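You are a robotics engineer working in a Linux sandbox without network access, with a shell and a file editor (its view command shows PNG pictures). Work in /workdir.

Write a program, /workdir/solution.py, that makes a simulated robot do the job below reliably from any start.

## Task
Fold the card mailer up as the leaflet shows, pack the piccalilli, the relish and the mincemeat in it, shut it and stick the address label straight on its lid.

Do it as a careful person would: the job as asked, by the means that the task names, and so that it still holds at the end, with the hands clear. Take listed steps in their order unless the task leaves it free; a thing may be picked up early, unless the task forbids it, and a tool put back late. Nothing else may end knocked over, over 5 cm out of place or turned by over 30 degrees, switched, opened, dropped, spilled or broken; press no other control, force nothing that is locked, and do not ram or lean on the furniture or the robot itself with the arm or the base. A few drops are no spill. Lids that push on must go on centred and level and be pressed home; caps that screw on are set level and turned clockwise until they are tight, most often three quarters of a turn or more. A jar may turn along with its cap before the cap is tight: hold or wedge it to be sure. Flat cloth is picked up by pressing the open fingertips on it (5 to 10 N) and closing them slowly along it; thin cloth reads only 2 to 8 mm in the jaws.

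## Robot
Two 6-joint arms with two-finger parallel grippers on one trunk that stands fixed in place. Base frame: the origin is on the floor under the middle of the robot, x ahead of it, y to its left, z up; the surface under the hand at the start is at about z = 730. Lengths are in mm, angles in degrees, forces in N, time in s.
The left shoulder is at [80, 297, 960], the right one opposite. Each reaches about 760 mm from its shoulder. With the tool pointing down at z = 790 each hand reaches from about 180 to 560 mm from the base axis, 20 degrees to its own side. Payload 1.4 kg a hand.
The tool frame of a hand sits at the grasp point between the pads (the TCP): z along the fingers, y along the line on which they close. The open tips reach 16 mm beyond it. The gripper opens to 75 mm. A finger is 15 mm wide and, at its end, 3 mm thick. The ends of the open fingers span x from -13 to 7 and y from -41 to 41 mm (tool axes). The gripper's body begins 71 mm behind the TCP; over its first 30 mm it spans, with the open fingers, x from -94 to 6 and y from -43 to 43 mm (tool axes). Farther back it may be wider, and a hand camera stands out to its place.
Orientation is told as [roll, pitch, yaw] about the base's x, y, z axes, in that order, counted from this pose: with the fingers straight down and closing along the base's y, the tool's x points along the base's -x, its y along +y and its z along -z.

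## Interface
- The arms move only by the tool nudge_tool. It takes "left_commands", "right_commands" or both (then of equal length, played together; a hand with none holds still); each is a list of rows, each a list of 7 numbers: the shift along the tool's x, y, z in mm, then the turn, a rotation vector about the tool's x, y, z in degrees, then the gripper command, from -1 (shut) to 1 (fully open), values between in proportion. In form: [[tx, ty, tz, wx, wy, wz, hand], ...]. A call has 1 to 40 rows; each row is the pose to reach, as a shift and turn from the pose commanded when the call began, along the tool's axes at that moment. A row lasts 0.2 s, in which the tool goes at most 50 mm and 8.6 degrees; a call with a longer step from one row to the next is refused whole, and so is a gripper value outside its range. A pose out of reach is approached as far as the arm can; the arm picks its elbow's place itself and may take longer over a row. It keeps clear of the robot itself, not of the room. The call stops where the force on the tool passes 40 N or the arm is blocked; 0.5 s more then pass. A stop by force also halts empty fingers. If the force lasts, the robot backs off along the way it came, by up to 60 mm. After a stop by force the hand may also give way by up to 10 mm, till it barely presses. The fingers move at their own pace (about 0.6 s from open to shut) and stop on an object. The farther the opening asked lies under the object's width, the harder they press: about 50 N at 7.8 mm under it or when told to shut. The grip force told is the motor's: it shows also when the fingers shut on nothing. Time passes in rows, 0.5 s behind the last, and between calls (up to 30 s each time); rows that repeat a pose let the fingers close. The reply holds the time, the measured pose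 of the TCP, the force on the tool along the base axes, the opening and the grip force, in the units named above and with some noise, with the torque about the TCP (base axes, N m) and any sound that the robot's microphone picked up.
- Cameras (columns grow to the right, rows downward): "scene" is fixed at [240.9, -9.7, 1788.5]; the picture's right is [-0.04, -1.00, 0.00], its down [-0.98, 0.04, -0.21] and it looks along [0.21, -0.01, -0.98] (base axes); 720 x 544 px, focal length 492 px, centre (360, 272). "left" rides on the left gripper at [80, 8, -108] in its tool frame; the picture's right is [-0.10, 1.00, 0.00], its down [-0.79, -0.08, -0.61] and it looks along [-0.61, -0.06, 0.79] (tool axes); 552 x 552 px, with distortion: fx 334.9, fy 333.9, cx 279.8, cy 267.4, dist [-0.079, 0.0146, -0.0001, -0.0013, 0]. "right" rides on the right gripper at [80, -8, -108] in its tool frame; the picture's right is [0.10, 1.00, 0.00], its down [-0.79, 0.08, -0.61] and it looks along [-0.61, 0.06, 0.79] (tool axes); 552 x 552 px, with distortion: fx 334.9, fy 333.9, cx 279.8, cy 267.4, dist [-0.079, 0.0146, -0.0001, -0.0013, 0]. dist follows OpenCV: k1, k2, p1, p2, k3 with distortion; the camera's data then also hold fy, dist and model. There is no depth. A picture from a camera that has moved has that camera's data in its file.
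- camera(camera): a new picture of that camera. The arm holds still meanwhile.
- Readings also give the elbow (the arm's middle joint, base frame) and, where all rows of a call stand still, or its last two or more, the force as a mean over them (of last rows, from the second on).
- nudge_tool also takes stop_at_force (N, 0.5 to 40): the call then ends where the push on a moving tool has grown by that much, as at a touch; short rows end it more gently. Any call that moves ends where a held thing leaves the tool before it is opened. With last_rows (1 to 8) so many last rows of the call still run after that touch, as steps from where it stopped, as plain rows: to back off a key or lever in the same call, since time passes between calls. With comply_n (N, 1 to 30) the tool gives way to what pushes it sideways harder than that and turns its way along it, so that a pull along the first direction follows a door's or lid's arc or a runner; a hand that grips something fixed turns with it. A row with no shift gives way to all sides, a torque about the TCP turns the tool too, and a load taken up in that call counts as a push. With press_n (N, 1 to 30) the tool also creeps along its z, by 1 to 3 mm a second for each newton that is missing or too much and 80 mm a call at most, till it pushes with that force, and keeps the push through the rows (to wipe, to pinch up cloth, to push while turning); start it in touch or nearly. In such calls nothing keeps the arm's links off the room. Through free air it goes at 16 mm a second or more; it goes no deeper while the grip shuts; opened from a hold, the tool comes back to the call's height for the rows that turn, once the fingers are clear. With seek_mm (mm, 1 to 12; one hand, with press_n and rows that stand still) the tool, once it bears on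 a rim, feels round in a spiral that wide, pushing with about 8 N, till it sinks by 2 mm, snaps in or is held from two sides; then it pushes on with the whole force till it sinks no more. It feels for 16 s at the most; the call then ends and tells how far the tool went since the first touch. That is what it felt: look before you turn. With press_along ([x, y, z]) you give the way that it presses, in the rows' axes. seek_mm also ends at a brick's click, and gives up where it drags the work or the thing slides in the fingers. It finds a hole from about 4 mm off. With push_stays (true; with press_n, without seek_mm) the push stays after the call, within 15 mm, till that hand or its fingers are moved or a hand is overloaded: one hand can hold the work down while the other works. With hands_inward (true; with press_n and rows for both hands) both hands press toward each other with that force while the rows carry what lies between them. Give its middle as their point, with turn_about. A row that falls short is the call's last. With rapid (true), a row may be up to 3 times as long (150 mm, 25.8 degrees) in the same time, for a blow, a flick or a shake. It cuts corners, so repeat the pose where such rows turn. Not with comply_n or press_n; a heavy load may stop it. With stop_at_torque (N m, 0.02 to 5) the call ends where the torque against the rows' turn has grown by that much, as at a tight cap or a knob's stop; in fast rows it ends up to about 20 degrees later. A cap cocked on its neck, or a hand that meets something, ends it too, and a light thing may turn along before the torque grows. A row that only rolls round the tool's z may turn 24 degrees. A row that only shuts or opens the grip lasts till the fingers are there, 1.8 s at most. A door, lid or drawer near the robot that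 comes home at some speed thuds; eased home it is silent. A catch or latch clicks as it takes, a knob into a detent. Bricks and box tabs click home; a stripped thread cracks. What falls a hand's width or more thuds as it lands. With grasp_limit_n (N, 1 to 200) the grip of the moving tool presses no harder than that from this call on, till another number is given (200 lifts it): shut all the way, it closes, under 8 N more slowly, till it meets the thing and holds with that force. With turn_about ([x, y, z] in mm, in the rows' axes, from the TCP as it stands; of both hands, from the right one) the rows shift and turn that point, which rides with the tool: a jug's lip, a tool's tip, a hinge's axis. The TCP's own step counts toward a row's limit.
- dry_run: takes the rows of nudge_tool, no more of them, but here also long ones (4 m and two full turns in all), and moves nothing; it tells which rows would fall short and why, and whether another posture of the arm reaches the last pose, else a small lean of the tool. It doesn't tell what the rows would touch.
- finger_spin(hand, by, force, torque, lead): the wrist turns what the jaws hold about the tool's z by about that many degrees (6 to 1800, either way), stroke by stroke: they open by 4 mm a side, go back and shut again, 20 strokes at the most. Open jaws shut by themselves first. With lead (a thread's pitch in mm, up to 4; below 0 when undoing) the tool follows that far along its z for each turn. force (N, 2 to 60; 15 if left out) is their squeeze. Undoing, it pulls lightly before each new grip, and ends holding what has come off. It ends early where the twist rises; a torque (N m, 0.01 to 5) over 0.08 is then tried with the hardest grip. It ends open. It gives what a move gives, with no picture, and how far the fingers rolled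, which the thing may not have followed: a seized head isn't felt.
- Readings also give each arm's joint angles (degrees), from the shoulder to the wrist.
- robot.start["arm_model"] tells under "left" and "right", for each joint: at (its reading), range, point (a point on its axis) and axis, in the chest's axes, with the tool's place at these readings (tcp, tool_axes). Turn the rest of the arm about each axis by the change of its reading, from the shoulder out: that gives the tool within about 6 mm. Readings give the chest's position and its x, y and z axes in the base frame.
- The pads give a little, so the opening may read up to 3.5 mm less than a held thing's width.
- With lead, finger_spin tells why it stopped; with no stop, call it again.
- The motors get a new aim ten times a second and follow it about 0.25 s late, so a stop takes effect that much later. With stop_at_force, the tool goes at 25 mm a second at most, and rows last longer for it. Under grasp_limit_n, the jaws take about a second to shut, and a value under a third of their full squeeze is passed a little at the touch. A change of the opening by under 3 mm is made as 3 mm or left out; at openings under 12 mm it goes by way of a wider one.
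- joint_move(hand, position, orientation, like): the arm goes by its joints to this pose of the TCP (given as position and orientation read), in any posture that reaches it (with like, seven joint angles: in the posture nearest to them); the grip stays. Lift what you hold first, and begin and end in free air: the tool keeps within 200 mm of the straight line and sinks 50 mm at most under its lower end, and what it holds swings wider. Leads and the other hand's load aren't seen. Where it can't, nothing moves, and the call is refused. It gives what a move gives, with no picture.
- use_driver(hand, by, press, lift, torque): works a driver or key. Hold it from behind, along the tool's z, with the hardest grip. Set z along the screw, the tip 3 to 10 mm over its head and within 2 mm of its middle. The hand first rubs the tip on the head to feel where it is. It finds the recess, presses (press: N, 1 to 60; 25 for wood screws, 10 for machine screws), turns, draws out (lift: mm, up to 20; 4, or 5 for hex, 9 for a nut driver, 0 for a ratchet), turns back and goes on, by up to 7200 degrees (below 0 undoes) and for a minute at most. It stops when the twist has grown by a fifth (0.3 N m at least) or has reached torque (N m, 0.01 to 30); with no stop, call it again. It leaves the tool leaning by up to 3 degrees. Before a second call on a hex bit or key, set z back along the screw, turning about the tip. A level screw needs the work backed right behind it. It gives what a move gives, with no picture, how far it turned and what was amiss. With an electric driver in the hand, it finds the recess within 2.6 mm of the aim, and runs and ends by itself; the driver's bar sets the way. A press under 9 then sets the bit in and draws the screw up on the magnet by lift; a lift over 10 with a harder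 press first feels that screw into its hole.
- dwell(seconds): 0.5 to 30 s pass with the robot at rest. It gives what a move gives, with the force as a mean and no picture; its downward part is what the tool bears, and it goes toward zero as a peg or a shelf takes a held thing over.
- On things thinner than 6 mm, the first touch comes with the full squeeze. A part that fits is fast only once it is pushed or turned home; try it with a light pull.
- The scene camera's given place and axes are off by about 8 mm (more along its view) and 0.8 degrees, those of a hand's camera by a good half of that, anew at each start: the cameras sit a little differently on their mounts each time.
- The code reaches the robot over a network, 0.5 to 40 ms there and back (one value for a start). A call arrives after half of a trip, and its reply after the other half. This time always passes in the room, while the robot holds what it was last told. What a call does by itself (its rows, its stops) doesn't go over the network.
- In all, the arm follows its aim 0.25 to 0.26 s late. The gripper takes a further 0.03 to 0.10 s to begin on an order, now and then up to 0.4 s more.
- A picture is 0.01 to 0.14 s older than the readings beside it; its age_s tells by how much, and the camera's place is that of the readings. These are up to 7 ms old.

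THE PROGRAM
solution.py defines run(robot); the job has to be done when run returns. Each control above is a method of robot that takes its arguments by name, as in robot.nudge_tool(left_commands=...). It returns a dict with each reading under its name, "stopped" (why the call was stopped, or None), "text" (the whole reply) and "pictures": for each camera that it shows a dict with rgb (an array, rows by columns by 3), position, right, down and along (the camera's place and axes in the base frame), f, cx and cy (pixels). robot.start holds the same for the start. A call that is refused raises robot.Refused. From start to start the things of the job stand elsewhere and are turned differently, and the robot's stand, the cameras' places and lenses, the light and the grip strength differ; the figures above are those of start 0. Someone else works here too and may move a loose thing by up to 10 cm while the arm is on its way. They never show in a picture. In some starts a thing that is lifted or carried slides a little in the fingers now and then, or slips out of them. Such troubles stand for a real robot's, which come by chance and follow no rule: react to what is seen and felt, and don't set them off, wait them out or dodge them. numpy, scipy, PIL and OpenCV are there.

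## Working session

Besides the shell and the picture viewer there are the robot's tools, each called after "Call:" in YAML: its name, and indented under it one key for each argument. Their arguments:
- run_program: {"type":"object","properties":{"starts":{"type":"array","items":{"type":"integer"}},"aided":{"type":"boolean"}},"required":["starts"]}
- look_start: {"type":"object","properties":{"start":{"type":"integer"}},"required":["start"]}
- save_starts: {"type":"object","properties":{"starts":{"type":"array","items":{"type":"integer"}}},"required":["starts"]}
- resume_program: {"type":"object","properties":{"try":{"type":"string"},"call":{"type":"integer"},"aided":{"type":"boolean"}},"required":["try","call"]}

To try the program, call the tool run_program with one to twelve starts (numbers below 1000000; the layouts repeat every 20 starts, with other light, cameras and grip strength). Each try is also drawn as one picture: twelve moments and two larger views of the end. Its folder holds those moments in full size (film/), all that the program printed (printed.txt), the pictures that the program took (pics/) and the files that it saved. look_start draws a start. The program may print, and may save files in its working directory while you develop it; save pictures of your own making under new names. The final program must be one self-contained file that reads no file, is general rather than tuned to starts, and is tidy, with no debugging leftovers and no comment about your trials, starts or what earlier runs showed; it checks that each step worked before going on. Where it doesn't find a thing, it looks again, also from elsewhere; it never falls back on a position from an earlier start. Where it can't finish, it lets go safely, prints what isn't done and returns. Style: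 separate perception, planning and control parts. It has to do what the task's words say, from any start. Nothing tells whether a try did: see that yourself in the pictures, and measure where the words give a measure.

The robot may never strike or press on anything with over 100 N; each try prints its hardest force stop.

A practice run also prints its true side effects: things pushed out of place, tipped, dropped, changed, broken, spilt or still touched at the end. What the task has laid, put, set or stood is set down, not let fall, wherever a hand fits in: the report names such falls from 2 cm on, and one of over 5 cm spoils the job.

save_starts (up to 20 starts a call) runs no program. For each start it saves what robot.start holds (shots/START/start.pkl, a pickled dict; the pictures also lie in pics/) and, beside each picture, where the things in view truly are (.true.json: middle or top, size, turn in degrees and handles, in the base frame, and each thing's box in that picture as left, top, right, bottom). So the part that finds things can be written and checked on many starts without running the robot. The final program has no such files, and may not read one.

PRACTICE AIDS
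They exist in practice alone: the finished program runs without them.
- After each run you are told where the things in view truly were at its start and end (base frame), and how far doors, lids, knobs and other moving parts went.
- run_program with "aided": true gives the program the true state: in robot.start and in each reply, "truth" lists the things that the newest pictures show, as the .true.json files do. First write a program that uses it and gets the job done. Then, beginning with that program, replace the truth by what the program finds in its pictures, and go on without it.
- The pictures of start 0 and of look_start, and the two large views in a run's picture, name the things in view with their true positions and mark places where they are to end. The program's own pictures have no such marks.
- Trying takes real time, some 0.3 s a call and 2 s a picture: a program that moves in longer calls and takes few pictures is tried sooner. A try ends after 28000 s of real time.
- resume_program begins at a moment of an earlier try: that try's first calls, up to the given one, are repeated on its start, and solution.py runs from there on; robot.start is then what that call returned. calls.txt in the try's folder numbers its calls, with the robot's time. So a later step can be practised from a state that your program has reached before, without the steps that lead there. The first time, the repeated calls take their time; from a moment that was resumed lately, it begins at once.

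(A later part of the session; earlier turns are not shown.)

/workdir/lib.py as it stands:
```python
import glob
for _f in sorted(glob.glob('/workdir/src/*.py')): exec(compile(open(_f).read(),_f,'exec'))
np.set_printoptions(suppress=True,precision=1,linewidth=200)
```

```bash
cd /workdir && ls && wc -l src/* && cat build.py && cat dev_solution.py && cat x.py
```

```text
__pycache__
all.sh
build.py
col.py
dev.py
dev_resume.py
dev_solution.py
ed.py
fj.py
fm.py
lagck.py
last.sh
lay.py
lg.sh
lib.py
mont.py
ob.py
one.sh
pics
runs
sets.sh
sh.py
shots
solution.py
src
src_080
src_088
src_092
src_098
src_109
st.sh
start0
sw.py
t.py
t2.py
tab.py
tab2.py
tr.sh
v
x.py
   321 src/a_geom.py
   294 src/b_see.py
   223 src/b_see2.py
   192 src/b_see3.py
   283 src/c_ctl.py
   747 src/d_plan.py
   926 src/e_job.py
  2986 total
import glob,re,ast,sys
s=''.join(open(f).read() for f in sorted(glob.glob('/workdir/src/*.py')))
s=re.sub(r'^ *trace(_\w+)?\(.*\n','',s,flags=re.M)
tree=ast.parse(s)
names=[n.name for n in ast.walk(tree) if isinstance(n,(ast.FunctionDef,ast.ClassDef))]+[t.id for n in tree.body if isinstance(n,ast.Assign) for t in ast.walk(n.targets[0]) if isinstance(t,ast.Name)]
print('unused',[n for n in names if len(re.findall(r'\b'+n+r'\b',s))<2 and n not in('run','__init__')],'lines',s.count('\n'),'long',sum(len(l)>130 for l in s.split('\n')))
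open(sys.argv[1] if len(sys.argv)>1 else '/workdir/solution.py','w').write(s)
import sys; sys.path.insert(0,'/workdir')
from x import *
def run(robot):
    HALT.add(('*',5)); finish(start(robot))
# helpers for experiments only
import sys; sys.path.insert(0,'/workdir')
import lib
from lib import *
import pickle, json, builtins, os, time, glob, traceback
QUIET=set(); HALT=set(); REAL=set()
def truth(r):
    return {t['name'].replace('card mailer ','').replace('card mailer','M'):t for t in r.get('truth',[])}
KEYS=['time','_position','_orientation','_ft_force','_moment','_width','_grip_force','_joint','_elbow','chest','joints allow','mean force','stops so far']
def extra(r): return ' | '.join(l for l in r['text'].split('\n') if not any(k in l.split(':')[0] for k in KEYS))
def log(*a):
    if os.getcwd()=='/workdir': return builtins.print(*a,flush=True)
    with open('log.txt','a') as f: builtins.print(*a,file=f)
def I(v): return ','.join(str(int(round(x))) for x in v)
class Tap:
    """counts calls so that a saved state can be resumed"""
    def __init__(s,robot,n=0): s._r=robot; s.n=n; s.start=robot.start; s.Refused=robot.Refused; s.seen=truth(robot.start); s.fresh={}
    def __getattr__(s,k):
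        f=getattr(s._r,k)
        def g(**kw):
            r=f(**kw); s.n+=1; s.seen.update(truth(r)); s.fresh={**s.fresh,**truth(r)} if k=='camera' else truth(r)
            if r.get('stopped') or (k=='nudge_tool' and extra(r)): log('   call',s.n,k,extra(r)[:230])
            return r
        return g
class Fake:
    def __init__(s,n): s.n=n; s.t=0; s.fresh={}
    def camera(s,camera): return {}
    def dwell(s,seconds): s.t+=seconds; s.n+=1
def fake_send(self,commands,**o):
    rows=max(len(c) for c in commands.values()); self.robot.t+=rows*.2+.5; self.robot.n+=1; self.clicks+=1
    for a,c in commands.items():
        g=min(platform_gap(t,a.opening) for t in c)
        if g<3: log('   PLATFORM gap',a.hand,round(g))
        b=self.other(a); g=arms_margin(a,np.array(c),a.opening,Stance(b,b.told[None],b.opening)).min()
        if g<-10: log('   ARMS',a.hand,round(g),self.robot.n)
        a.told=c[-1]; a.q=a.cal.motor_angles(a.kin.solve(a.wanted),a.lead); a.width=41 if o.get('grasp_limit_n')==30 or (a.opening==0 and a.width==41) else a.opening
    self.reply={**self.reply,'time':round(self.robot.t,1),'truth':[],'stopped':None}
def go_fake(): Rig.send=fake_send; Rig.note=lambda s,r: r; Rig.look=lambda s,a: type("V",(),{"pose":a.pose@a.cal.mount}); lib.find_board=lambda v,p: Block(p,(-130.5,264),(-430,430),(-12,-3)); lib.find_label=lambda v,z: shifted(SHUTTING_PLACE,LABEL_SPOT)
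def isfake(job): return isinstance(job.rig.robot,Fake)
def save(job,name):
    if isfake(job): return
    r=job.rig.robot; job.rig.robot=None; job.seen=r.seen; rep=job.rig.reply; job.rig.reply={k:v for k,v in rep.items() if k!='pictures'}
    for a in job.rig.arms.values():
        if a.cal.ends: a.cal.ends[0].rgb=a.cal.ends[0].image=None
    pickle.dump((job,r.n),open(f'at{r.n}.pkl','wb')); job.rig.robot=r; job.rig.reply=rep
def restore(robot,run,call,start='*'):
    job,n=pickle.load(open(glob.glob(f'/workdir/runs/{run:03d}_*start{start}')[0]+f'/at{call}.pkl','rb'))
    job.tries=getattr(job,"tries",Counter()); job.count=Counter()
    for name in re.findall(rf'STEP (.*) #{call} ',open(glob.glob(f'/workdir/runs/{run:03d}_*start{start}')[0]+'/log.txt').read())[-1:]: job.tries[name]-=int(job.tries[name]>0)
    job.upset=getattr(job,'upset',getattr(job,'dropped',set())); job.last_roll=getattr(job,'last_roll',None); job.last_step=getattr(job,'last_step',None)
    for a in job.rig.arms.values(): a.casts=getattr(a,'casts',[np.ones(3)])
    if robot is None: job.rig.robot=Fake(n); job.rig.robot.seen=job.seen; go_fake()
    else: job.rig.robot=Tap(robot,n); job.rig.note(robot.start); job.rig.robot.seen={**job.seen,**job.rig.robot.seen}
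    return job
def layout(s):
    seen={}
    for f in glob.glob(f'/workdir/shots/{s}/pics/*.true.json'):
        d=json.load(open(f)); seen.update(truth({'truth':d if isinstance(d,list) else d.get('things',d)}))
    return seen
def fake_job(s):
    r=Fake(0); r.start=pickle.load(open(f'/workdir/shots/{s}/start.pkl','rb')); r.seen=layout(s); go_fake()
    job=Job(r); [(a.cal.set(x),a.restart()) for a,x in zip((job.left,job.right),pickle.load(open('/workdir/v/xs.pkl','rb')).get(int(s),[]))]; job.mailer=Mailer(true_place(r.seen)); job.D=np.eye(4); job.park(job.left,job.right); job.explore()
    return job
ab=lambda n:{'lid':'lid','left inner wall':'lin','right inner wall':'rin'}.get(n) or ''.join(w[0] for w in n.split())
def state(T):
    m=T.get('M')
    return (f"M{I(m['centre'])} y{m['yaw']:.0f} t{m['tilt']:.0f} " if m else '')+' '.join(f"{ab(n)}={t:.0f}" for n,t in sorted(true_angles(T).items()) if abs(t)>1.4)
def at(R,p,pt=(0,0,16)): return pose(R,np.asarray(p,float)-R@np.asarray(pt,float))
def felt(a):
    tool,points,axes=a.kin.chain(a.links)
    J=np.cross(axes,apply(tool,a.tip)-points)/1000
    lag=a.lag; eff=a.STIFFNESS*(lag-a.FRICTION*a.way); s=a.STIFFNESS*a.FRICTION
    return np.linalg.lstsq(J/s[:,None],eff/s,rcond=None)[0]
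_last={}
def changes(job):
    out=[]
    for t in state(job.rig.robot.fresh).split():
        k=t.split('=')[0] if '=' in t else t[0]
        if _last.get(k)!=t: out.append(t)
        _last[k]=t
    return ' '.join(out)
def trace(job,a,s=''):
    if isfake(job) or s.strip() in QUIET: return
    log(' ',s,f't={job.rig.reply["time"]:.0f}',a.hand[0],I(apply(inverse(job.mailer.place),a.at)),'m',I(a.miss),'F',I(felt(a)),f'w{a.width:.0f}',changes(job))
def describe(t):
    z=t[:3,2]; lean=float(lean_of(t[:3,:3])); tw=math.degrees(math.atan2(z[1],z[0]))
    R=turn(np.cross(heading(tw),Z),lean).T@t[:3,:3]@TOOL_DOWN if lean>.1 else t[:3,:3]@TOOL_DOWN
    return f"{yaw_of(R):.0f}/{lean:.0f}/{tw if lean>.1 else 0:.0f}"
def trace_plan(arm,cost,*paths):
    log('   plan',arm.hand[0],f'{cost:.0f}',*([] if 'plan' in QUIET else ['|'+describe(p[0])+(' '+describe(p[-1]) if len(p)>1 else '') for p in paths]))
class Halt(BaseException): pass
T0=time.time()
def trace_step(job,name):
    save(job,name); log('STEP',name,f'#{job.rig.robot.n} t={job.rig.reply["time"]:.0f} real={time.time()-T0:.0f} cpu={time.process_time():.0f}')
    job.count=getattr(job,'count',Counter()); job.count[name]+=1
    if name in HALT or (name,job.count[name]) in HALT or ('*',job.count[name]) in HALT: raise Halt
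lib.trace_error=lambda e: isinstance(e,Trouble) or log('CRASH',traceback.format_exc()[-700:])
lib.trace_fit=lambda a: a>.75 or log(' NOTE agreement',round(a,2))
lib.trace,lib.trace_plan,lib.trace_step=trace,trace_plan,trace_step
lib.print=lambda *a: (log('PRINT',*a),os.getcwd()=='/workdir' or builtins.print(*a))
# ---------------------------------------------------------------- truth stand-ins
def true_place(T):
    m=T['M']; ax=[math.degrees(math.atan2(*(np.array(T[n]['axis'][1::-1])*s)))-90 for n,s in(('front wall',1),('back wall',-1)) if n in T and 'axis' in T[n]]
    return flat_pose(*m['centre'][:2],np.mean(ax) if ax else m['yaw']+90,CARD_Z)
def true_angles(T):
    A={n:t['now'] for n,t in T.items() if n in PANELS and 'now' in t}
    R=true_place(T)[:3,:3] if 'M' in T else np.eye(3)
    for s,k in SIDES.items():
        for e,g in (('front',-1),('back',1)):
            if f'{s} {e} ear' in A: a=k*np.array(T[f'{s} {e} ear']['axis'])@R; A.setdefault(e+' wall',math.degrees(math.atan2(g*a[2],a[0])))
    for s,k in SIDES.items():
        if s+' lid wing' in A and 'back wall' in A: a=k*np.array(T[s+' lid wing']['axis'])@R; A.setdefault('lid',(math.degrees(math.atan2(a[2],a[0]))+60)%360-60-A['back wall'])
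    return A
def true_jar(job,n):
    t=job.rig.robot.seen[n]; return pose(None,apply(job.D,vec(*t['centre'])-19*Z))
def true_label(job):
    t=job.rig.robot.seen['address label']; return job.D@flat_pose(*t['centre'][:2],t['yaw']+90,t['centre'][2])
def keep(job,kind,views,**more):
    if isfake(job): return
    r=job.rig.robot; vs=[{**{k:v for k,v in w.__dict__.items() if k in('f','centre','dist','given','pose','hand','width')},'png':cv2.imencode('.png',w.rgb,[cv2.IMWRITE_PNG_COMPRESSION,1])[1]} for w in views]
    pickle.dump(dict(views=vs,mailer=job.mailer,fresh=r.fresh,seen=dict(r.seen),D=getattr(job,'D',None),jars=dict(job.jars),label=job.label,board=job.board,hands={h:(a.pose,a.width) for h,a in job.rig.arms.items()},**more),open(f'{kind}{r.n:04d}.pkl','wb'))
def _label(job,views):
    job.label=true_label(job); job.feeder=Block(job.label,(-8,113),(-60,58),(-75,0)); return True
def _jar(job,views,name,**k):
    if name not in job.jars and name not in job.mailer.contents: job.jars[name]=true_jar(job,name)
    if name in job.jars and well_packed(name,inverse(job.mailer.place)@job.jars[name]): job.mailer=job.mailer.filled({**job.mailer.contents,name:JAR_SLOTS[name]}); del job.jars[name]
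    return 0
def _mailer(job,views,before):
    if isfake(job):
        if any(is_locked(job.mailer,s) for s in SIDES): job.mailer=job.mailer.bent({'front wall':90,'back wall':90})
        return True
    T=job.rig.robot.fresh
    job.mailer=job.mailer.moved(job.D@true_place(T) if 'M' in T else job.mailer.place).bent(true_angles(T))
def _wrap(kind,standin,after=None):
    real=getattr(Job,'see_'+kind,None)
    def f(job,views,*a,**k):
        if isfake(job): return standin(job,views,*a,**k)
        if k.get('worst')!=5: keep(job,kind,views,args=a[:1])
        job.out=out=real(job,views,*a,**k)
        if after: after(job,*a[:1],**k)
        return out
    setattr(Job,'see_'+kind,f)
def _after_mailer(job,*a):
    T=job.rig.robot.fresh; m=job.mailer; err=''
    if True:
        A=true_angles(T); bad={n:t for n,t in A.items() if abs(t-m.angles[n])>12 and 'top' not in n and 'inner' not in n}
        err=' '.join(f"{ab(n)}~{m.angles[n]:.0f}" for n in PANELS if (abs(A[n]-m.angles[n])>4 if n in A else abs(m.angles[n]-a[0].angles[n])>4))
        if 'M' in T:
            e=untwist(inverse(job.D@true_place(T))@m.place)[[0,1,5]]; err='| err '+I(e)+' '+err
            if (np.abs(e).max()>5 or bad) and 'fix' in REAL: err+=' VISIONFAIL'; _mailer(job,None,None)
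        else: err=I([*m.place[:2,3],yaw_of(m.place)])+' '+err
    log(' SEE',f'#{job.rig.robot.n}',state(T),err)
def _after_jar(job,n,worst=np.inf,**k):
    t=job.rig.robot.seen.get(n); j=job.jars.get(n); c=job.mailer.contents.get(n)
    p=j[:3,3] if j is not None else job.mailer.point('base',*c,0) if c is not None else 0*Z
    e=p-true_jar(job,n)[:3,3] if t else 0*Z
    if worst!=5 or (np.abs(e).max()>10 and _last.get(n)!=I(e)): _last[n]=I(e); log(' JAR',f'#{job.rig.robot.n}',n[:4],'in '+I(c) if c is not None else I(p),'LYING'*int(j is not None and j[2,2]<.9),f'fit {job.out:.0f}','err',I(e),'tilt '+str(t['tilt']) if t and t['tilt']>2 else '')
def _after_label(job,*a):
    t=job.rig.robot.seen.get('address label')
    if t and job.label is not None: log(' LABEL',job.out,'err',I(untwist(inverse(true_label(job))@job.label)[[0,1,2,5]]),t['tilt'])
_wrap('label',_label,_after_label); _wrap('jar',_jar,_after_jar); _wrap('mailer',_mailer,_after_mailer); _wrap('held_label',lambda *a:0)
lib.trace_note=lambda *a: log(' NOTE',*a)
def start(robot):
    job=Job(Tap(robot)); job.survey(); T=job.rig.robot.seen
    if T: job.D=job.mailer.place@inverse(true_place(T)); log('frame',I(apply(job.D,job.mailer.place[:3,3])-job.mailer.place[:3,3]),f'{yaw_of(job.D):.1f}')
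    log('sightings',[len(a.cal.sightings) for a in job.rig.arms.values()],[a.cal.ends is not None for a in job.rig.arms.values()])
    job.explore(); return job
def finish(job):
    try: job.work(); job.withdraw()
    except Halt: log('HALT')
    except Exception: log('CRASH',traceback.format_exc()[-700:])
    T=job.rig.robot.seen; save(job,'end')
    log('END',f'#{job.rig.robot.n} t={job.rig.reply["time"]:.0f} real={time.time()-T0:.0f}',[n for n,_ in job.steps()][:1],*([] if isfake(job) or not T else [state(T),[(I(T[n]['centre']),T[n]['yaw'],T[n]['tilt']) for n in JARS+('address label',)]]))
def why(job,a,t,turns=None,n=6):
    turns=ANY_WAY if turns is None else turns
    c=t.liking(turns) if t.liking else np.zeros(len(turns)); ok=np.isfinite(c); tools=touching(turns,t)[ok]
    q=a.kin.solve(tools); sl=a.cal.slack(q); room=Room([t.mailer],job.things()); cloud=room.cloud; f,r=margins(a,tools,t.width,room)
    print(t.point,'liked',ok.sum(),'reach',(sl>4).sum(),'room',((sl>4)&(r>-8)).sum())
    for i in np.argsort(-np.minimum(2*(sl-4),r+8))[:n]:
        T=tools[i:i+1]; b=a.kin.forearm(T)
        print('  ',describe(tools[i]),'slack',round(sl[i]),q[i].round(0),'fing',round(f[i]),'rest',round(r[i]),'plat',round(platform_gap(tools[i],t.width)),'platball',round((PLATFORM.distance(b)-Kinematics.RADII).min()),'body',hand_gaps(T,t.width,cloud)[1].round(0),'ball',ball_gaps(b,cloud).round(0))
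```

```bash
cd /workdir && cat src/e_job.py | head -520
```

```text
# ======================================================================
# The job
# ======================================================================

class Bench:
    """What is known of the things on the table, and the looks and moves that all steps share."""

    def __init__(self, robot):
        self.rig = Rig(robot)
        self.left, self.right = self.rig.left, self.rig.right
        self.mailer = self.board = self.feeder = self.label = self.grip_offset = self.carried = None
        self.last_step = self.last_roll = None
        self.jars, self.upset, self.idle, self.tries = {}, set(), {self.left, self.right}, Counter()

    # ------------------------------------------------------------------ looking

    def park(self, *arms):
        self.rig.play({arm: by_joints(arm, arm.wanted, park_pose(arm)) for arm in arms})

    def spot_blank(self):
        """Roughly where the flat blank lies, by the fixed camera or else by those of the hands."""
        def search(view):
            return find_blank(view, CARD_Z, (370, -50), 280, np.arange(-30, 30.1, 2))

        found = [search(self.rig.look_at_scene())]
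        for arm in (self.left, self.right):
            if max(score for _, score in found) < 0.35:
                self.rig.travel(arm, viewpoint(vec(400, -50, CARD_Z), 420, -60 * arm.side, 55))
                found.append(search(self.rig.look(arm)))
                self.park(arm)
        blank, score = max(found, key=lambda f: f[1])
        trace_note("blank", [f[1] for f in found])
        if score < 0.15:
            raise Trouble("the flat mailer is nowhere to be seen")
        return blank

    def sight_blank(self, arm, blank):
        """Takes pictures of the blank from many sides for the hand's calibration."""
        views = []
        arm.cal.forget()
        arm.wanted = arm.pose
        for tool in survey_poses(arm, blank):
            self.rig.travel(arm, tool)
            views.append(self.rig.look(arm))
            arm.cal.add(views[-1], arm.q, arm.lead, blank)
        ends = [finger_tip(views, arm.cal.given_mount, end) for end in Calibration.FINGER_ENDS]
        if all(end is not None for end in ends):
            arm.cal.ends = (views[0], np.array(ends))
        self.park(arm)

    def survey(self):
        """Finds the blank, and learns from it where the hands and their cameras truly are."""
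        arms = (self.left, self.right)
        self.park(*arms)
        for _ in range(3):
            blank = self.spot_blank()
            for arm in arms:
                self.sight_blank(arm, blank)
            if not all(arm.cal.sightings for arm in arms):
                continue
            blank = calibrate([arm.cal for arm in arms], blank)
            for arm in arms:
                arm.wanted = arm.pose
            trace_note("agreeing", [arm.cal.agreeing(blank) for arm in arms])
            if all(arm.cal.agreeing(blank) >= 9 for arm in arms):
                self.mailer = Mailer(blank)
                return
        raise Trouble("the pictures of the flat mailer do not agree")

    def look_down(self, arm, aim, distance, headings=range(-90, 91, 15)):
        self.go(arm, view_from_above(arm, aim, distance, self.room(), headings), 75)
        self.idle.add(arm)
        return self.rig.look(arm)

    def look_round(self, spots):
        return [self.look_down(self.nearer_arm(spot), spot, 400) for spot in spots]

    def look_everywhere(self):
        return self.look_round(apply(self.board.frame, [(x, y, 0) for y in (-400, -180, 400, 200, 0) for x in (-120, 150)]))

    def explore(self):
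        """Finds the board, the label and the jars."""
        views = self.look_round([self.mailer.point("base", x, y, 0) for y in (-320, 320) for x in (0, 190)])
        self.board = find_board(views, self.mailer.place)
        if not (self.see_label(views) or self.see_label(self.look_everywhere())):
            raise Trouble("the label is nowhere to be seen")
        for name in JARS:
            self.see_jar(views, name)
        for name in set(JARS) - set(self.jars):
            self.locate(name)

    def see_label(self, views):
        label = find_label(views, FEEDER_Z)
        if label is not None:
            self.label, self.feeder = label, Block(label, (-8, 113), (-60, 58), (BOARD_Z - FEEDER_Z, 0))
        return label is not None

    def see_jar(self, views, name, fallen=False, worst=np.inf, beyond=0.0):
        """Notes where a jar is, and whether it is packed there, if the pictures show it well enough and beyond this
        distance from where it was; returns the misfit."""
        jar, misfit = find_jar(views, name, self.board, self.feeder, self.mailer, fallen)
        if misfit < worst and not (beyond and np.linalg.norm((jar - self.jars[name])[:3, 3]) < beyond):
            within = inverse(self.mailer.place) @ jar
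            contents = {other: spot for other, spot in self.mailer.contents.items() if other != name}
            self.jars[name] = jar
            if all(is_locked(self.mailer, side) for side in SIDES) and well_packed(name, within):
                contents[name] = within[:2, 3]
                del self.jars[name]
                self.upset.discard(name)
            self.mailer = self.mailer.filled(contents)
        return misfit

    def locate(self, name):
        """Looks for a jar where it was last seen, else everywhere; and from two more sides if it does not stand plainly."""
        def close_look(*headings):
            place = apply(self.jars[name], JAR_GRIP)
            return self.look_down(self.nearer_arm(place), place, 300, *headings)

        views = [close_look()] if name in self.jars else []
        misfit = self.see_jar(views, name)
        if misfit == np.inf and self.see_jar(self.look_everywhere(), name) == np.inf:
            raise Trouble(f"the {name} is nowhere to be seen")
        if name in self.jars and (misfit > 5 or name in self.upset):
            views += [close_look(range(-120, -29, 15)), close_look(range(15, 121, 15))]
            self.see_jar(views, name, fallen=self.tries[self.last_step] < 8)

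    def watch(self, arms):
        """Pictures of the mailer from these hands."""
        goals = {arm: watch_pose(arm, self.mailer) for arm in arms}
        for arm in sorted(goals, key=lambda arm: -self.elbow_room(arm, goals[arm])):
            if np.linalg.norm(untwist(inverse(arm.wanted) @ goals[arm])) > 25:
                self.go(arm, goals[arm], 75)
            self.idle.add(arm)
        return [self.rig.look(arm) for arm in arms]

    def observe(self, expected=None, arms=None):
        """Sees how the mailer lies, and whether its creases have the angles expected."""
        before = self.mailer.moved(flat_pose(*self.mailer.place[:2, 3], yaw_of(self.mailer.place), CARD_Z))
        self.mailer = before.bent(expected or {})
        for _ in range(3):
            views = self.watch(arms or (self.left, self.right))
            if self.see_mailer(views, before):
                break
        else:
            raise Trouble("the mailer cannot be made out")
        for name in list(self.jars):
            self.see_jar(views, name, worst=5, beyond=50)

    def see_mailer(self, views, before):
        fit = MailerFit(views, self.board)
        found = fit.find([self.mailer, before.moved(self.mailer.place)])
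        plain = fit.agreement(found) > 0.6
        trace_fit(fit.agreement(found))
        self.mailer = found if plain else self.mailer.moved(found.place)
        return plain

    # ------------------------------------------------------------------ moving and holding

    def things(self):
        """Points on the loose jars, the label's feeder and the leaflet behind the board."""
        points = [apply(jar, JAR_POINTS) for jar in self.jars.values()] + [np.zeros((0, 3))]
        if self.board is not None:
            foot = self.board.frame @ pose(turn(Y, 30), (self.board.half[0] + 26) * X)
            points.append(Block(foot, (0, 10), (-230, 230), (0, 290)).edges(20))
        if self.feeder is not None:
            points.append(self.feeder.edges(12))
        return np.vstack(points)

    def room(self):
        return Room([self.mailer], self.things())

    def nearer_arm(self, point):
        return self.left if point[1] > -60 else self.right

    def stance(self, arm):
        return Stance(arm, arm.straining(arm.wanted, arm.push), arm.opening)

    def elbow_room(self, arm, *tools):
        return arms_margin(arm, np.array(tools), 75.0, self.stance(self.rig.other(arm))).min()

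    def make_room(self, arm, *tools):
        """Stows the other arm if it stands idle in the way."""
        if self.rig.other(arm) in self.idle and self.elbow_room(arm, *tools) < 12:
            self.stow(self.rig.other(arm))

    def go(self, arm, goal, width, load=0.0):
        """Moves a hand through free air; a load is the radius of what it holds."""
        goal = off_platform(goal, width, 18)
        self.idle.discard(arm)
        self.make_room(arm, goal)
        for _ in range(3):
            path = plan_route(arm, goal, width, self.room(), self.stance(self.rig.other(arm)), load)
            arm.opening, arm.trim = arm.opening if load else width, np.zeros(6)
            if self.rig.play({arm: path}, rest=1) or np.linalg.norm(untwist(inverse(arm.wanted) @ goal)) < 12:
                arm.unsure |= np.linalg.norm(arm.lag / arm.FRICTION) > 5.5
                return
            self.rig.move(arm, shifted(arm.wanted, vec(12, 8 * arm.side, 12)))
        raise Trouble(f"the {arm.hand} hand is held up on its way")

    def stow(self, arm):
        self.go(arm, park_pose(arm), arm.opening)
        self.idle.add(arm)

    def stroke(self, arm, touches, turns=ANY_WAY, **ways):
        return Stroke(arm, touches, turns, self.things(), **ways)

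    def plan_hold(self, strokes, holds):
        """The pose of the hand that holds the mailer down, and the poses of the other hand's strokes beside it."""
        holder = self.rig.other(strokes[0].arm)
        holder.tip = fingertip(0, 0)
        room = Room([touch.mailer for stroke in strokes for touch in stroke.touches], self.things())
        best = (np.inf, None, None)
        for hold, cost in holding_poses(holder, holds, room):
            if cost < best[0]:
                stance = Stance(holder, holder.straining(hold, -holds.force * Z), holds.width)
                paths, costs = zip(*(stroke.best(stance) for stroke in strokes))
                best = min(best, (cost + sum(costs), hold, paths), key=lambda plan: plan[0])
        if best[1] is None:
            raise Trouble("there is no room for both hands at the mailer")
        trace_plan(holder, best[0], [best[1]], *best[2])
        return best[1:]

    def hold(self, arm, tool, force, width=0.0):
        arm.tip = fingertip(0, 0)
        self.go(arm, shifted(tool, 22 * Z), width)
        self.rig.drive(arm, [shifted(tool, 4 * Z), tool, tool], [0 * Z, -Z, -force * Z])
        trace(self, arm, "hold")

    def let_go(self, arm, away=25 * Z):
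        arm.trim = np.zeros(6)
        self.rig.drive(arm, [arm.wanted, shifted(arm.wanted, away)], [0 * Z, 0 * Z], rest=0)

    def reach(self, arm, touches, tools, step=12.0):
        """Moves a finger through these touches."""
        arm.tip, arm.opening = fingertip(touches[-1].width, touches[-1].finger, touches[-1].depth), touches[-1].width
        self.rig.drive(arm, tools, [t.push for t in touches], step)

    def sweep(self, arm, touches, tools, step=9.0):
        """Pushes a panel through these touches, as hard as it takes to keep to the way."""
        for touch, tool in zip(touches, tools):
            self.reach(arm, [touch], [tool], step)
            trace(self, arm, " s")
            if np.linalg.norm(arm.miss) > 2:
                arm.insist()

    def set_crease(self, arm, seconds):
        """Holds a fold for a while, so that it springs back less."""
        self.rig.drive(arm, [arm.wanted], [arm.push])
        self.rig.note(self.rig.robot.dwell(seconds=seconds))
        trace(self, arm, "set")

    def back_off(self, arm, tools, step=18.0):
        """Leaves the work through these poses, shunning the platform; upward, if that way is barred."""
        arm.trim = np.zeros(6)
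        tools = [off_platform(tool, arm.opening, 24) for tool in tools]
        if not self.rig.drive(arm, tools, np.zeros((len(tools), 3)), step, rest=0):
            self.rig.move(arm, shifted(arm.wanted, vec(10, 0, max(tools[-1][2, 3] - arm.wanted[2, 3], 10))))

    def release(self, arm, width, back):
        """Opens the fingers, wider than what they hold in any case, and draws them back."""
        self.rig.grip(arm, min(max(width, round(arm.width) + 14), 75), rows=1, grasp_limit_n=200)
        self.back_off(arm, [drawn_back(arm.wanted, back / 2), drawn_back(arm.wanted, back)])

    # ------------------------------------------------------------------ moving the mailer

    def push_blank(self):
        """Pushes the flat blank away by its front edge, with the open fingertips lightly on the board."""
        mailer = self.mailer
        arm, by = self.nearer_arm(mailer.place[:3, 3]), (NEAREST_X + 10 - mailer.place[0, 3]) * X
        arm.tip = vec(-8, 0, 16)
        tools = np.array([mailer.place @ pose(axes, vec(-114, 0, -THICK) - axes @ arm.tip)
                          for axes in postures([0], range(0, 51, 5), [180])])
        tool = tools[(strain(arm, tools, 70.0, self.room()) + 0.1 * lean_of(tools[:, :3, :3])).argmin()]
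        trace_plan(arm, strain(arm, tools, 70.0, self.room()).min(), [tool])
        self.go(arm, shifted(tool, vec(8, 0, 18)), 70)
        self.rig.drive(arm, [shifted(tool, 8 * Z), tool, shifted(tool, by + 10 * X)], [0 * Z, -3 * Z, 2 * X - 3 * Z], 6, rest=3)
        trace(self, arm, "pushed")
        self.let_go(arm, vec(-8, 0, 3))
        self.let_go(arm)
        self.mailer = mailer.moved(shifted(mailer.place, by))
        self.observe()

    def take_wall(self, arm, tool):
        """Grips a wall; the front wall comes upright thereby."""
        mailer = self.mailer
        arm.tip = fingertip(0, 0)
        astride = shifted(tool, mailer.direction("base", -X) * 24 * math.cos(math.radians(mailer.angles["front wall"])))
        self.go(arm, drawn_back(astride, 55), 28 if mailer.contents else 56)
        self.rig.drive(arm, [astride], [0 * Z])
        self.rig.move(arm, tool, width=20, step=4)
        self.rig.grip(arm, 0, grasp_limit_n=32)
        along = unit(np.cross(Z, tool[:3, 1]))
        self.mailer, self.grip_offset = mailer.bent({"front wall": 90}), along * (arm.miss @ along)
        trace(self, arm, "took")

    def drift(self, holder):
        """How far the mailer has gone from its place with the hand that grips it."""
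        return (holder.miss - self.grip_offset) * (1, 1, 0)

    def carry(self, arm, place, force=0.0):
        """Moves the mailer, which this hand holds, to a place."""
        tool = place @ inverse(self.mailer.place) @ arm.wanted
        self.make_room(arm, tool)
        self.rig.drive(arm, [tool], [-force * Z], step=8, swing=2)
        self.mailer = self.mailer.moved(place)
        trace(self, arm, "carry")

    def grips(self, arm, there, walls, force):
        """Ways of holding the mailer by a wall at a new place, priced for taking it where it is."""
        holds = by_walls(there, arm.hand, walls, force)
        here = self.mailer.place @ inverse(there.place) @ holds.tools
        return holds._replace(prices=holds.prices + strain(arm, here, holds.width, Room([there.moved(self.mailer.place)], self.things())))

    def bring(self, holder, there, strokes, walls, force):
        """Takes the mailer by a wall to where these strokes are to be made; returns the poses for them."""
        hold, paths = self.plan_hold(strokes, self.grips(holder, there, walls, force))
        self.take_wall(holder, self.mailer.place @ inverse(there.place) @ hold)
        self.carry(holder, there.place)
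        return paths

    def put_down(self, arm):
        """Lets go of a wall, once the hand no longer strains against it."""
        drift, arm.trim = self.drift(arm), np.zeros(6)
        self.rig.move(arm, shifted(arm.wanted, drift))
        self.mailer = self.mailer.moved(shifted(self.mailer.place, drift))
        self.release(arm, 28, 55)

    def draw_mailer(self, place):
        """Draws the mailer by a wall to a place that suits the arms."""
        there = self.mailer.bent({"front wall": 90}).moved(place)
        arm = self.nearer_arm(self.mailer.place[:3, 3])
        walls = ["front", "side"] if is_locked(there, arm.hand) else ["front"]
        for hold, cost in holding_poses(arm, self.grips(arm, there, walls, 0), Room([there], self.things()), 1):
            trace_plan(arm, cost, [hold])
            self.take_wall(arm, self.mailer.place @ inverse(there.place) @ hold)
            self.carry(arm, there.place)
            arm.insist()
            self.carry(arm, there.place)
            self.put_down(arm)
        self.observe()


class Job(Bench):
    """The steps of the job. Each ends with a look at what it has done."""

    # ------------------------------------------------------------------ folding the tray

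    def raise_front_edge(self):
        """Pinches the flat front wall between its edge and the floor, and rolls the hand to lift the edge."""
        rig, place, failed = self.rig, self.mailer.place, self.tries["raise the front edge"] - 1
        arm, y = edge_pinches((self.left, self.right), place, 26)[failed // 3]

        def tool(roll, x, z):
            return edge_pinch(arm, place, y, roll - 1.5 * (failed % 3), x, z)

        arm.tip = fingertip(75, arm.side)
        self.make_room(arm, tool(26, -37, 0))
        self.go(arm, tool(-2.5, -33, 25), 75)
        rig.move(arm, tool(-2.5, -33, 7), step=8)
        rig.settle(arm)
        rig.drive(arm, [tool(-2.5, -33, 0), tool(-3, -33, 0)], [0 * Z, -14 * Z], step=3)
        arm.tip = fingertip(67, arm.side)
        rig.move(arm, tool(-3, -35, 0), width=67, push=-26 * Z)
        arm.tip = fingertip(65, arm.side)
        rig.move(arm, tool(-3, -37, 0), width=52, push=-26 * Z, grasp_limit_n=17, rest=5)
        trace(self, arm, "pinched")
        arm.tip = fingertip(arm.width, arm.side)
        rig.drive(arm, [tool(26, -37, 0)], [-26 * Z], swing=2)
        trace(self, arm, "rolled")
        rig.move(arm, tool(26, -35, 0), width=75, push=-14 * Z, grasp_limit_n=200)
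        self.back_off(arm, [tool(26, -35, 0), tool(18, -35, 30)])
        self.observe({"front wall": 10})

    def raise_lid(self):
        """One hand presses the raised front edge down, which tips the lid up; the other goes under the lid."""
        arm, holder, mailer = self.right, self.left, self.mailer
        low, high = (tipped(mailer, angle).bent({"front wall": angle}) for angle in (5, mailer.angles["front wall"]))
        touches = [lid_touch(low, -1, 10, 0, (28, 3)), lid_touch(low, -1, 12, 0, (0, 3))]
        touches += back_wall_stroke(mailer, -1, (15, 30, 48, 66, 88))
        hold, (tools,) = self.plan_hold([self.stroke(arm, touches, turning=30)],
                                        pressing(mailer, "base", (-15, 5, 25), (0, 25, 50), 24))
        press, _ = holding_poses(holder, pressing(high, "front wall", (-90,), (30,), 8), Room([high], self.things()), 1)[0]
        self.go(arm, shifted(tools[0], 12 * Z), 60)
        self.hold(holder, press, 8)
        self.reach(arm, touches[:2], tools[:2], 8)
        trace(self, arm, "under")
        self.let_go(holder)
        self.mailer = tipped(mailer, 5)
        self.hold(holder, hold, 24)
        self.mailer = mailer
        self.reach(arm, touches[2:], tools[2:])
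        trace(self, arm, "raised")
        self.back_off(arm, tools[-2:2:-1] + [drawn_back(tools[3], 50)])
        self.let_go(holder)
        self.observe({"back wall": 45})

    def fold_front_wall(self):
        arm, holder, mailer = self.right, self.left, self.mailer
        touches = front_wall_stroke(mailer, -42, 1, 141)
        turns = gripping(mailer.direction("base", X), -Z, range(-32, 33, 8), (-5, -9))
        hold, (tools,) = self.plan_hold([self.stroke(arm, touches, turns, upright=0.008, turning=10)],
                                        pressing(mailer, "base", (12, 20), (25, 40, 55), 28))
        self.go(arm, shifted(tools[0], 25 * Z), 70)
        self.hold(holder, hold, 28)
        self.reach(arm, touches[:1], tools[:1], 8)
        self.reach(arm, touches[1:2], tools[1:2], 6)
        self.reach(arm, touches[2:6], tools[2:6], 6)
        self.sweep(arm, touches[6:], tools[6:], 6)
        self.set_crease(arm, 10)
        self.back_off(arm, tools[-2:5:-1] + [shifted(tools[6], 40 * Z)])
        self.let_go(holder)
        self.observe({"front wall": 80})

    def fold_back_wall(self):
        arm, holder, mailer = self.right, self.left, self.mailer
        lifting = back_wall_stroke(mailer, -1, np.linspace(mailer.angles["back wall"] - 14, 125, 7))
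        pushing = lid_push(mailer.bent({"back wall": 64}), (120, -62), min(151 + 3 * self.tries["fold the back wall"], 160))
        hold, (first, second) = self.plan_hold([self.stroke(arm, touches, turning=30) for touches in (lifting, pushing)],
                                               pressing(mailer, "left outer wall", (-20, 0), (160, 180), 28))
        self.go(arm, drawn_back(first[0], 50), 60)
        self.hold(holder, hold, 28)
        self.reach(arm, lifting[:4], first[:4])
        self.sweep(arm, lifting[4:], first[4:], 12)
        self.set_crease(arm, 4)
        self.back_off(arm, first[-2:1:-1] + [drawn_back(first[2], 55)])
        trace(self, arm, "off")
        self.mailer = pushing[0].mailer
        self.go(arm, drawn_back(second[0], 40), 0)
        self.reach(arm, pushing[:1], second[:1])
        self.sweep(arm, pushing[1:-1], second[1:-1])
        arm.trim = np.zeros(6)
        for force in (8, 11, 14, *range(16, 24)):
            self.reach(arm, [pushing[-1]._replace(push=force * unit(pushing[-1].into - Z))], second[-1:])
            trace(self, arm, "deep")
            if arm.miss @ pushing[-1].into > 0:
                break
        self.back_off(arm, second[-2::-1] + [drawn_back(second[0], 40)])
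        self.let_go(holder)
        self.observe({"back wall": 90, "left back ear": -18, "right back ear": -18})

    def open_ears(self, side):
        """The ears that stand out so far that the side wall would catch them; a back ear has to lie well in."""
        least = {"front": 60, "back": 83 if self.tries[f"fold the {side} ears"] < 4 else 60}
        flat = self.mailer.angles[side + " outer wall"] < 22
        return [end for end in least if flat and self.mailer.angles[f"{side} {end} ear"] < least[end]]

    def fold_ears(self, side):
        arm = self.rig.arms[side]
        holder, mailer = self.rig.other(arm), self.mailer
        ends = self.open_ears(side)
        strokes = [ear_stroke(mailer, side, end, 155 if end == "back" else 150) for end in ends]
        holds = pressing(mailer, "base", (-20, 0, 20), holder.side * vec(0, 25, 50), 16)
        hold, paths = self.plan_hold([self.stroke(arm, touches) for touches in strokes], holds)
        self.hold(holder, hold, 16)
        for end, touches, tools in zip(ends, strokes, paths):
            self.go(arm, drawn_back(tools[0], 50), 44)
            self.reach(arm, touches[:1], tools[:1])
            self.reach(arm, touches[1:-2], tools[1:-2], 9)
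            self.sweep(arm, touches[-2:], tools[-2:])
            self.set_crease(arm, 3)
            self.back_off(arm, tools[-2:-4:-1] + [drawn_back(tools[-3], 50)])
            trace(self, arm, "off")
            self.mailer = self.mailer.bent({f"{side} {end} ear": 88})
        self.let_go(holder)
        self.observe({f"{side} {end} ear": 85 for end in ends})

    def right_back_wall(self):
        """Pushes the back wall upright, so that its ears lie low enough for the side walls to go over them."""
        arm, holder, touches = self.right, self.left, lid_push(self.mailer, (135, -55), 98)
        hold, (tools,) = self.plan_hold([self.stroke(arm, touches)], pressing(self.mailer, "base", (-22, -8), (20, 45), 12))
        self.hold(holder, hold, 12)
        self.go(arm, drawn_back(tools[0], 40), 0)
        self.reach(arm, touches[:1], tools[:1])
        self.sweep(arm, touches[1:], tools[1:])
        self.set_crease(arm, 4)
        self.back_off(arm, [tools[0], drawn_back(tools[0], 40)], 6)
        self.let_go(holder)
        self.observe({"back wall": 89})

    def side_strokes(self, side, mailer):
        arm = self.rig.arms[side]
        turns = gripping(mailer.direction("base", Y), -Z, range(-40, 41, 5), range(-56, 57, 4))
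        return [self.stroke(arm, side_touches(mailer, side, -22, roll_steps(mailer, side)), turns, turning=22),
                self.stroke(arm, [wall_top_touch(mailer, side)])]

    def roll_side_wall(self, side, strokes, paths):
        """While the other hand holds the mailer, takes a side flap up, rolls it over the ears and presses it home."""
        arm = self.rig.arms[side]
        rig, holder, mailer, clicks = self.rig, self.rig.other(arm), self.mailer, self.rig.clicks
        (rolling, (top,)), (tools, (press,)) = (stroke.touches for stroke in strokes), paths
        if mailer.angles[side + " outer wall"] < 22:
            self.carry(holder, heeled(mailer, side, 8.5).place)
        self.go(arm, drawn_back(tools[0], 55), rolling[0].width)
        self.reach(arm, rolling[:2], tools[:2])
        self.carry(holder, mailer.place, 4)
        drift = self.drift(holder)
        for touch, tool in zip(rolling[2:-1], tools[2:-1]):
            self.reach(arm, [touch], [shifted(tool, drift)], 8)
            trace(self, arm, " roll")
            if arm.width > touch.width + 8:
                raise Trouble("the flap is caught between the fingers")
            if np.linalg.norm(touch.push[:2]) > 1.5:
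                arm.insist()
            else:
                arm.trim = arm.trim / 2
        arm.tip = fingertip(0, 0)
        self.lock_side_wall(arm, tools[-1], rolling[-1].width, clicks)
        self.release(arm, 30, 65)
        trace(self, arm, "released")
        self.mailer, press = rolled(self.mailer, side, 90, 180), shifted(press, self.drift(holder))
        self.go(arm, shifted(press, 12 * Z), top.width)
        rig.settle(arm)
        self.reach(arm, [top._replace(push=-2 * Z), top], [press] * 2, 6)
        trace(self, arm, "pressed")
        self.let_go(arm)

    def lock_side_wall(self, arm, tool, width, clicks):
        """Squeezes the rolled wall shut and strokes it downward, till its tab clicks into the floor."""
```

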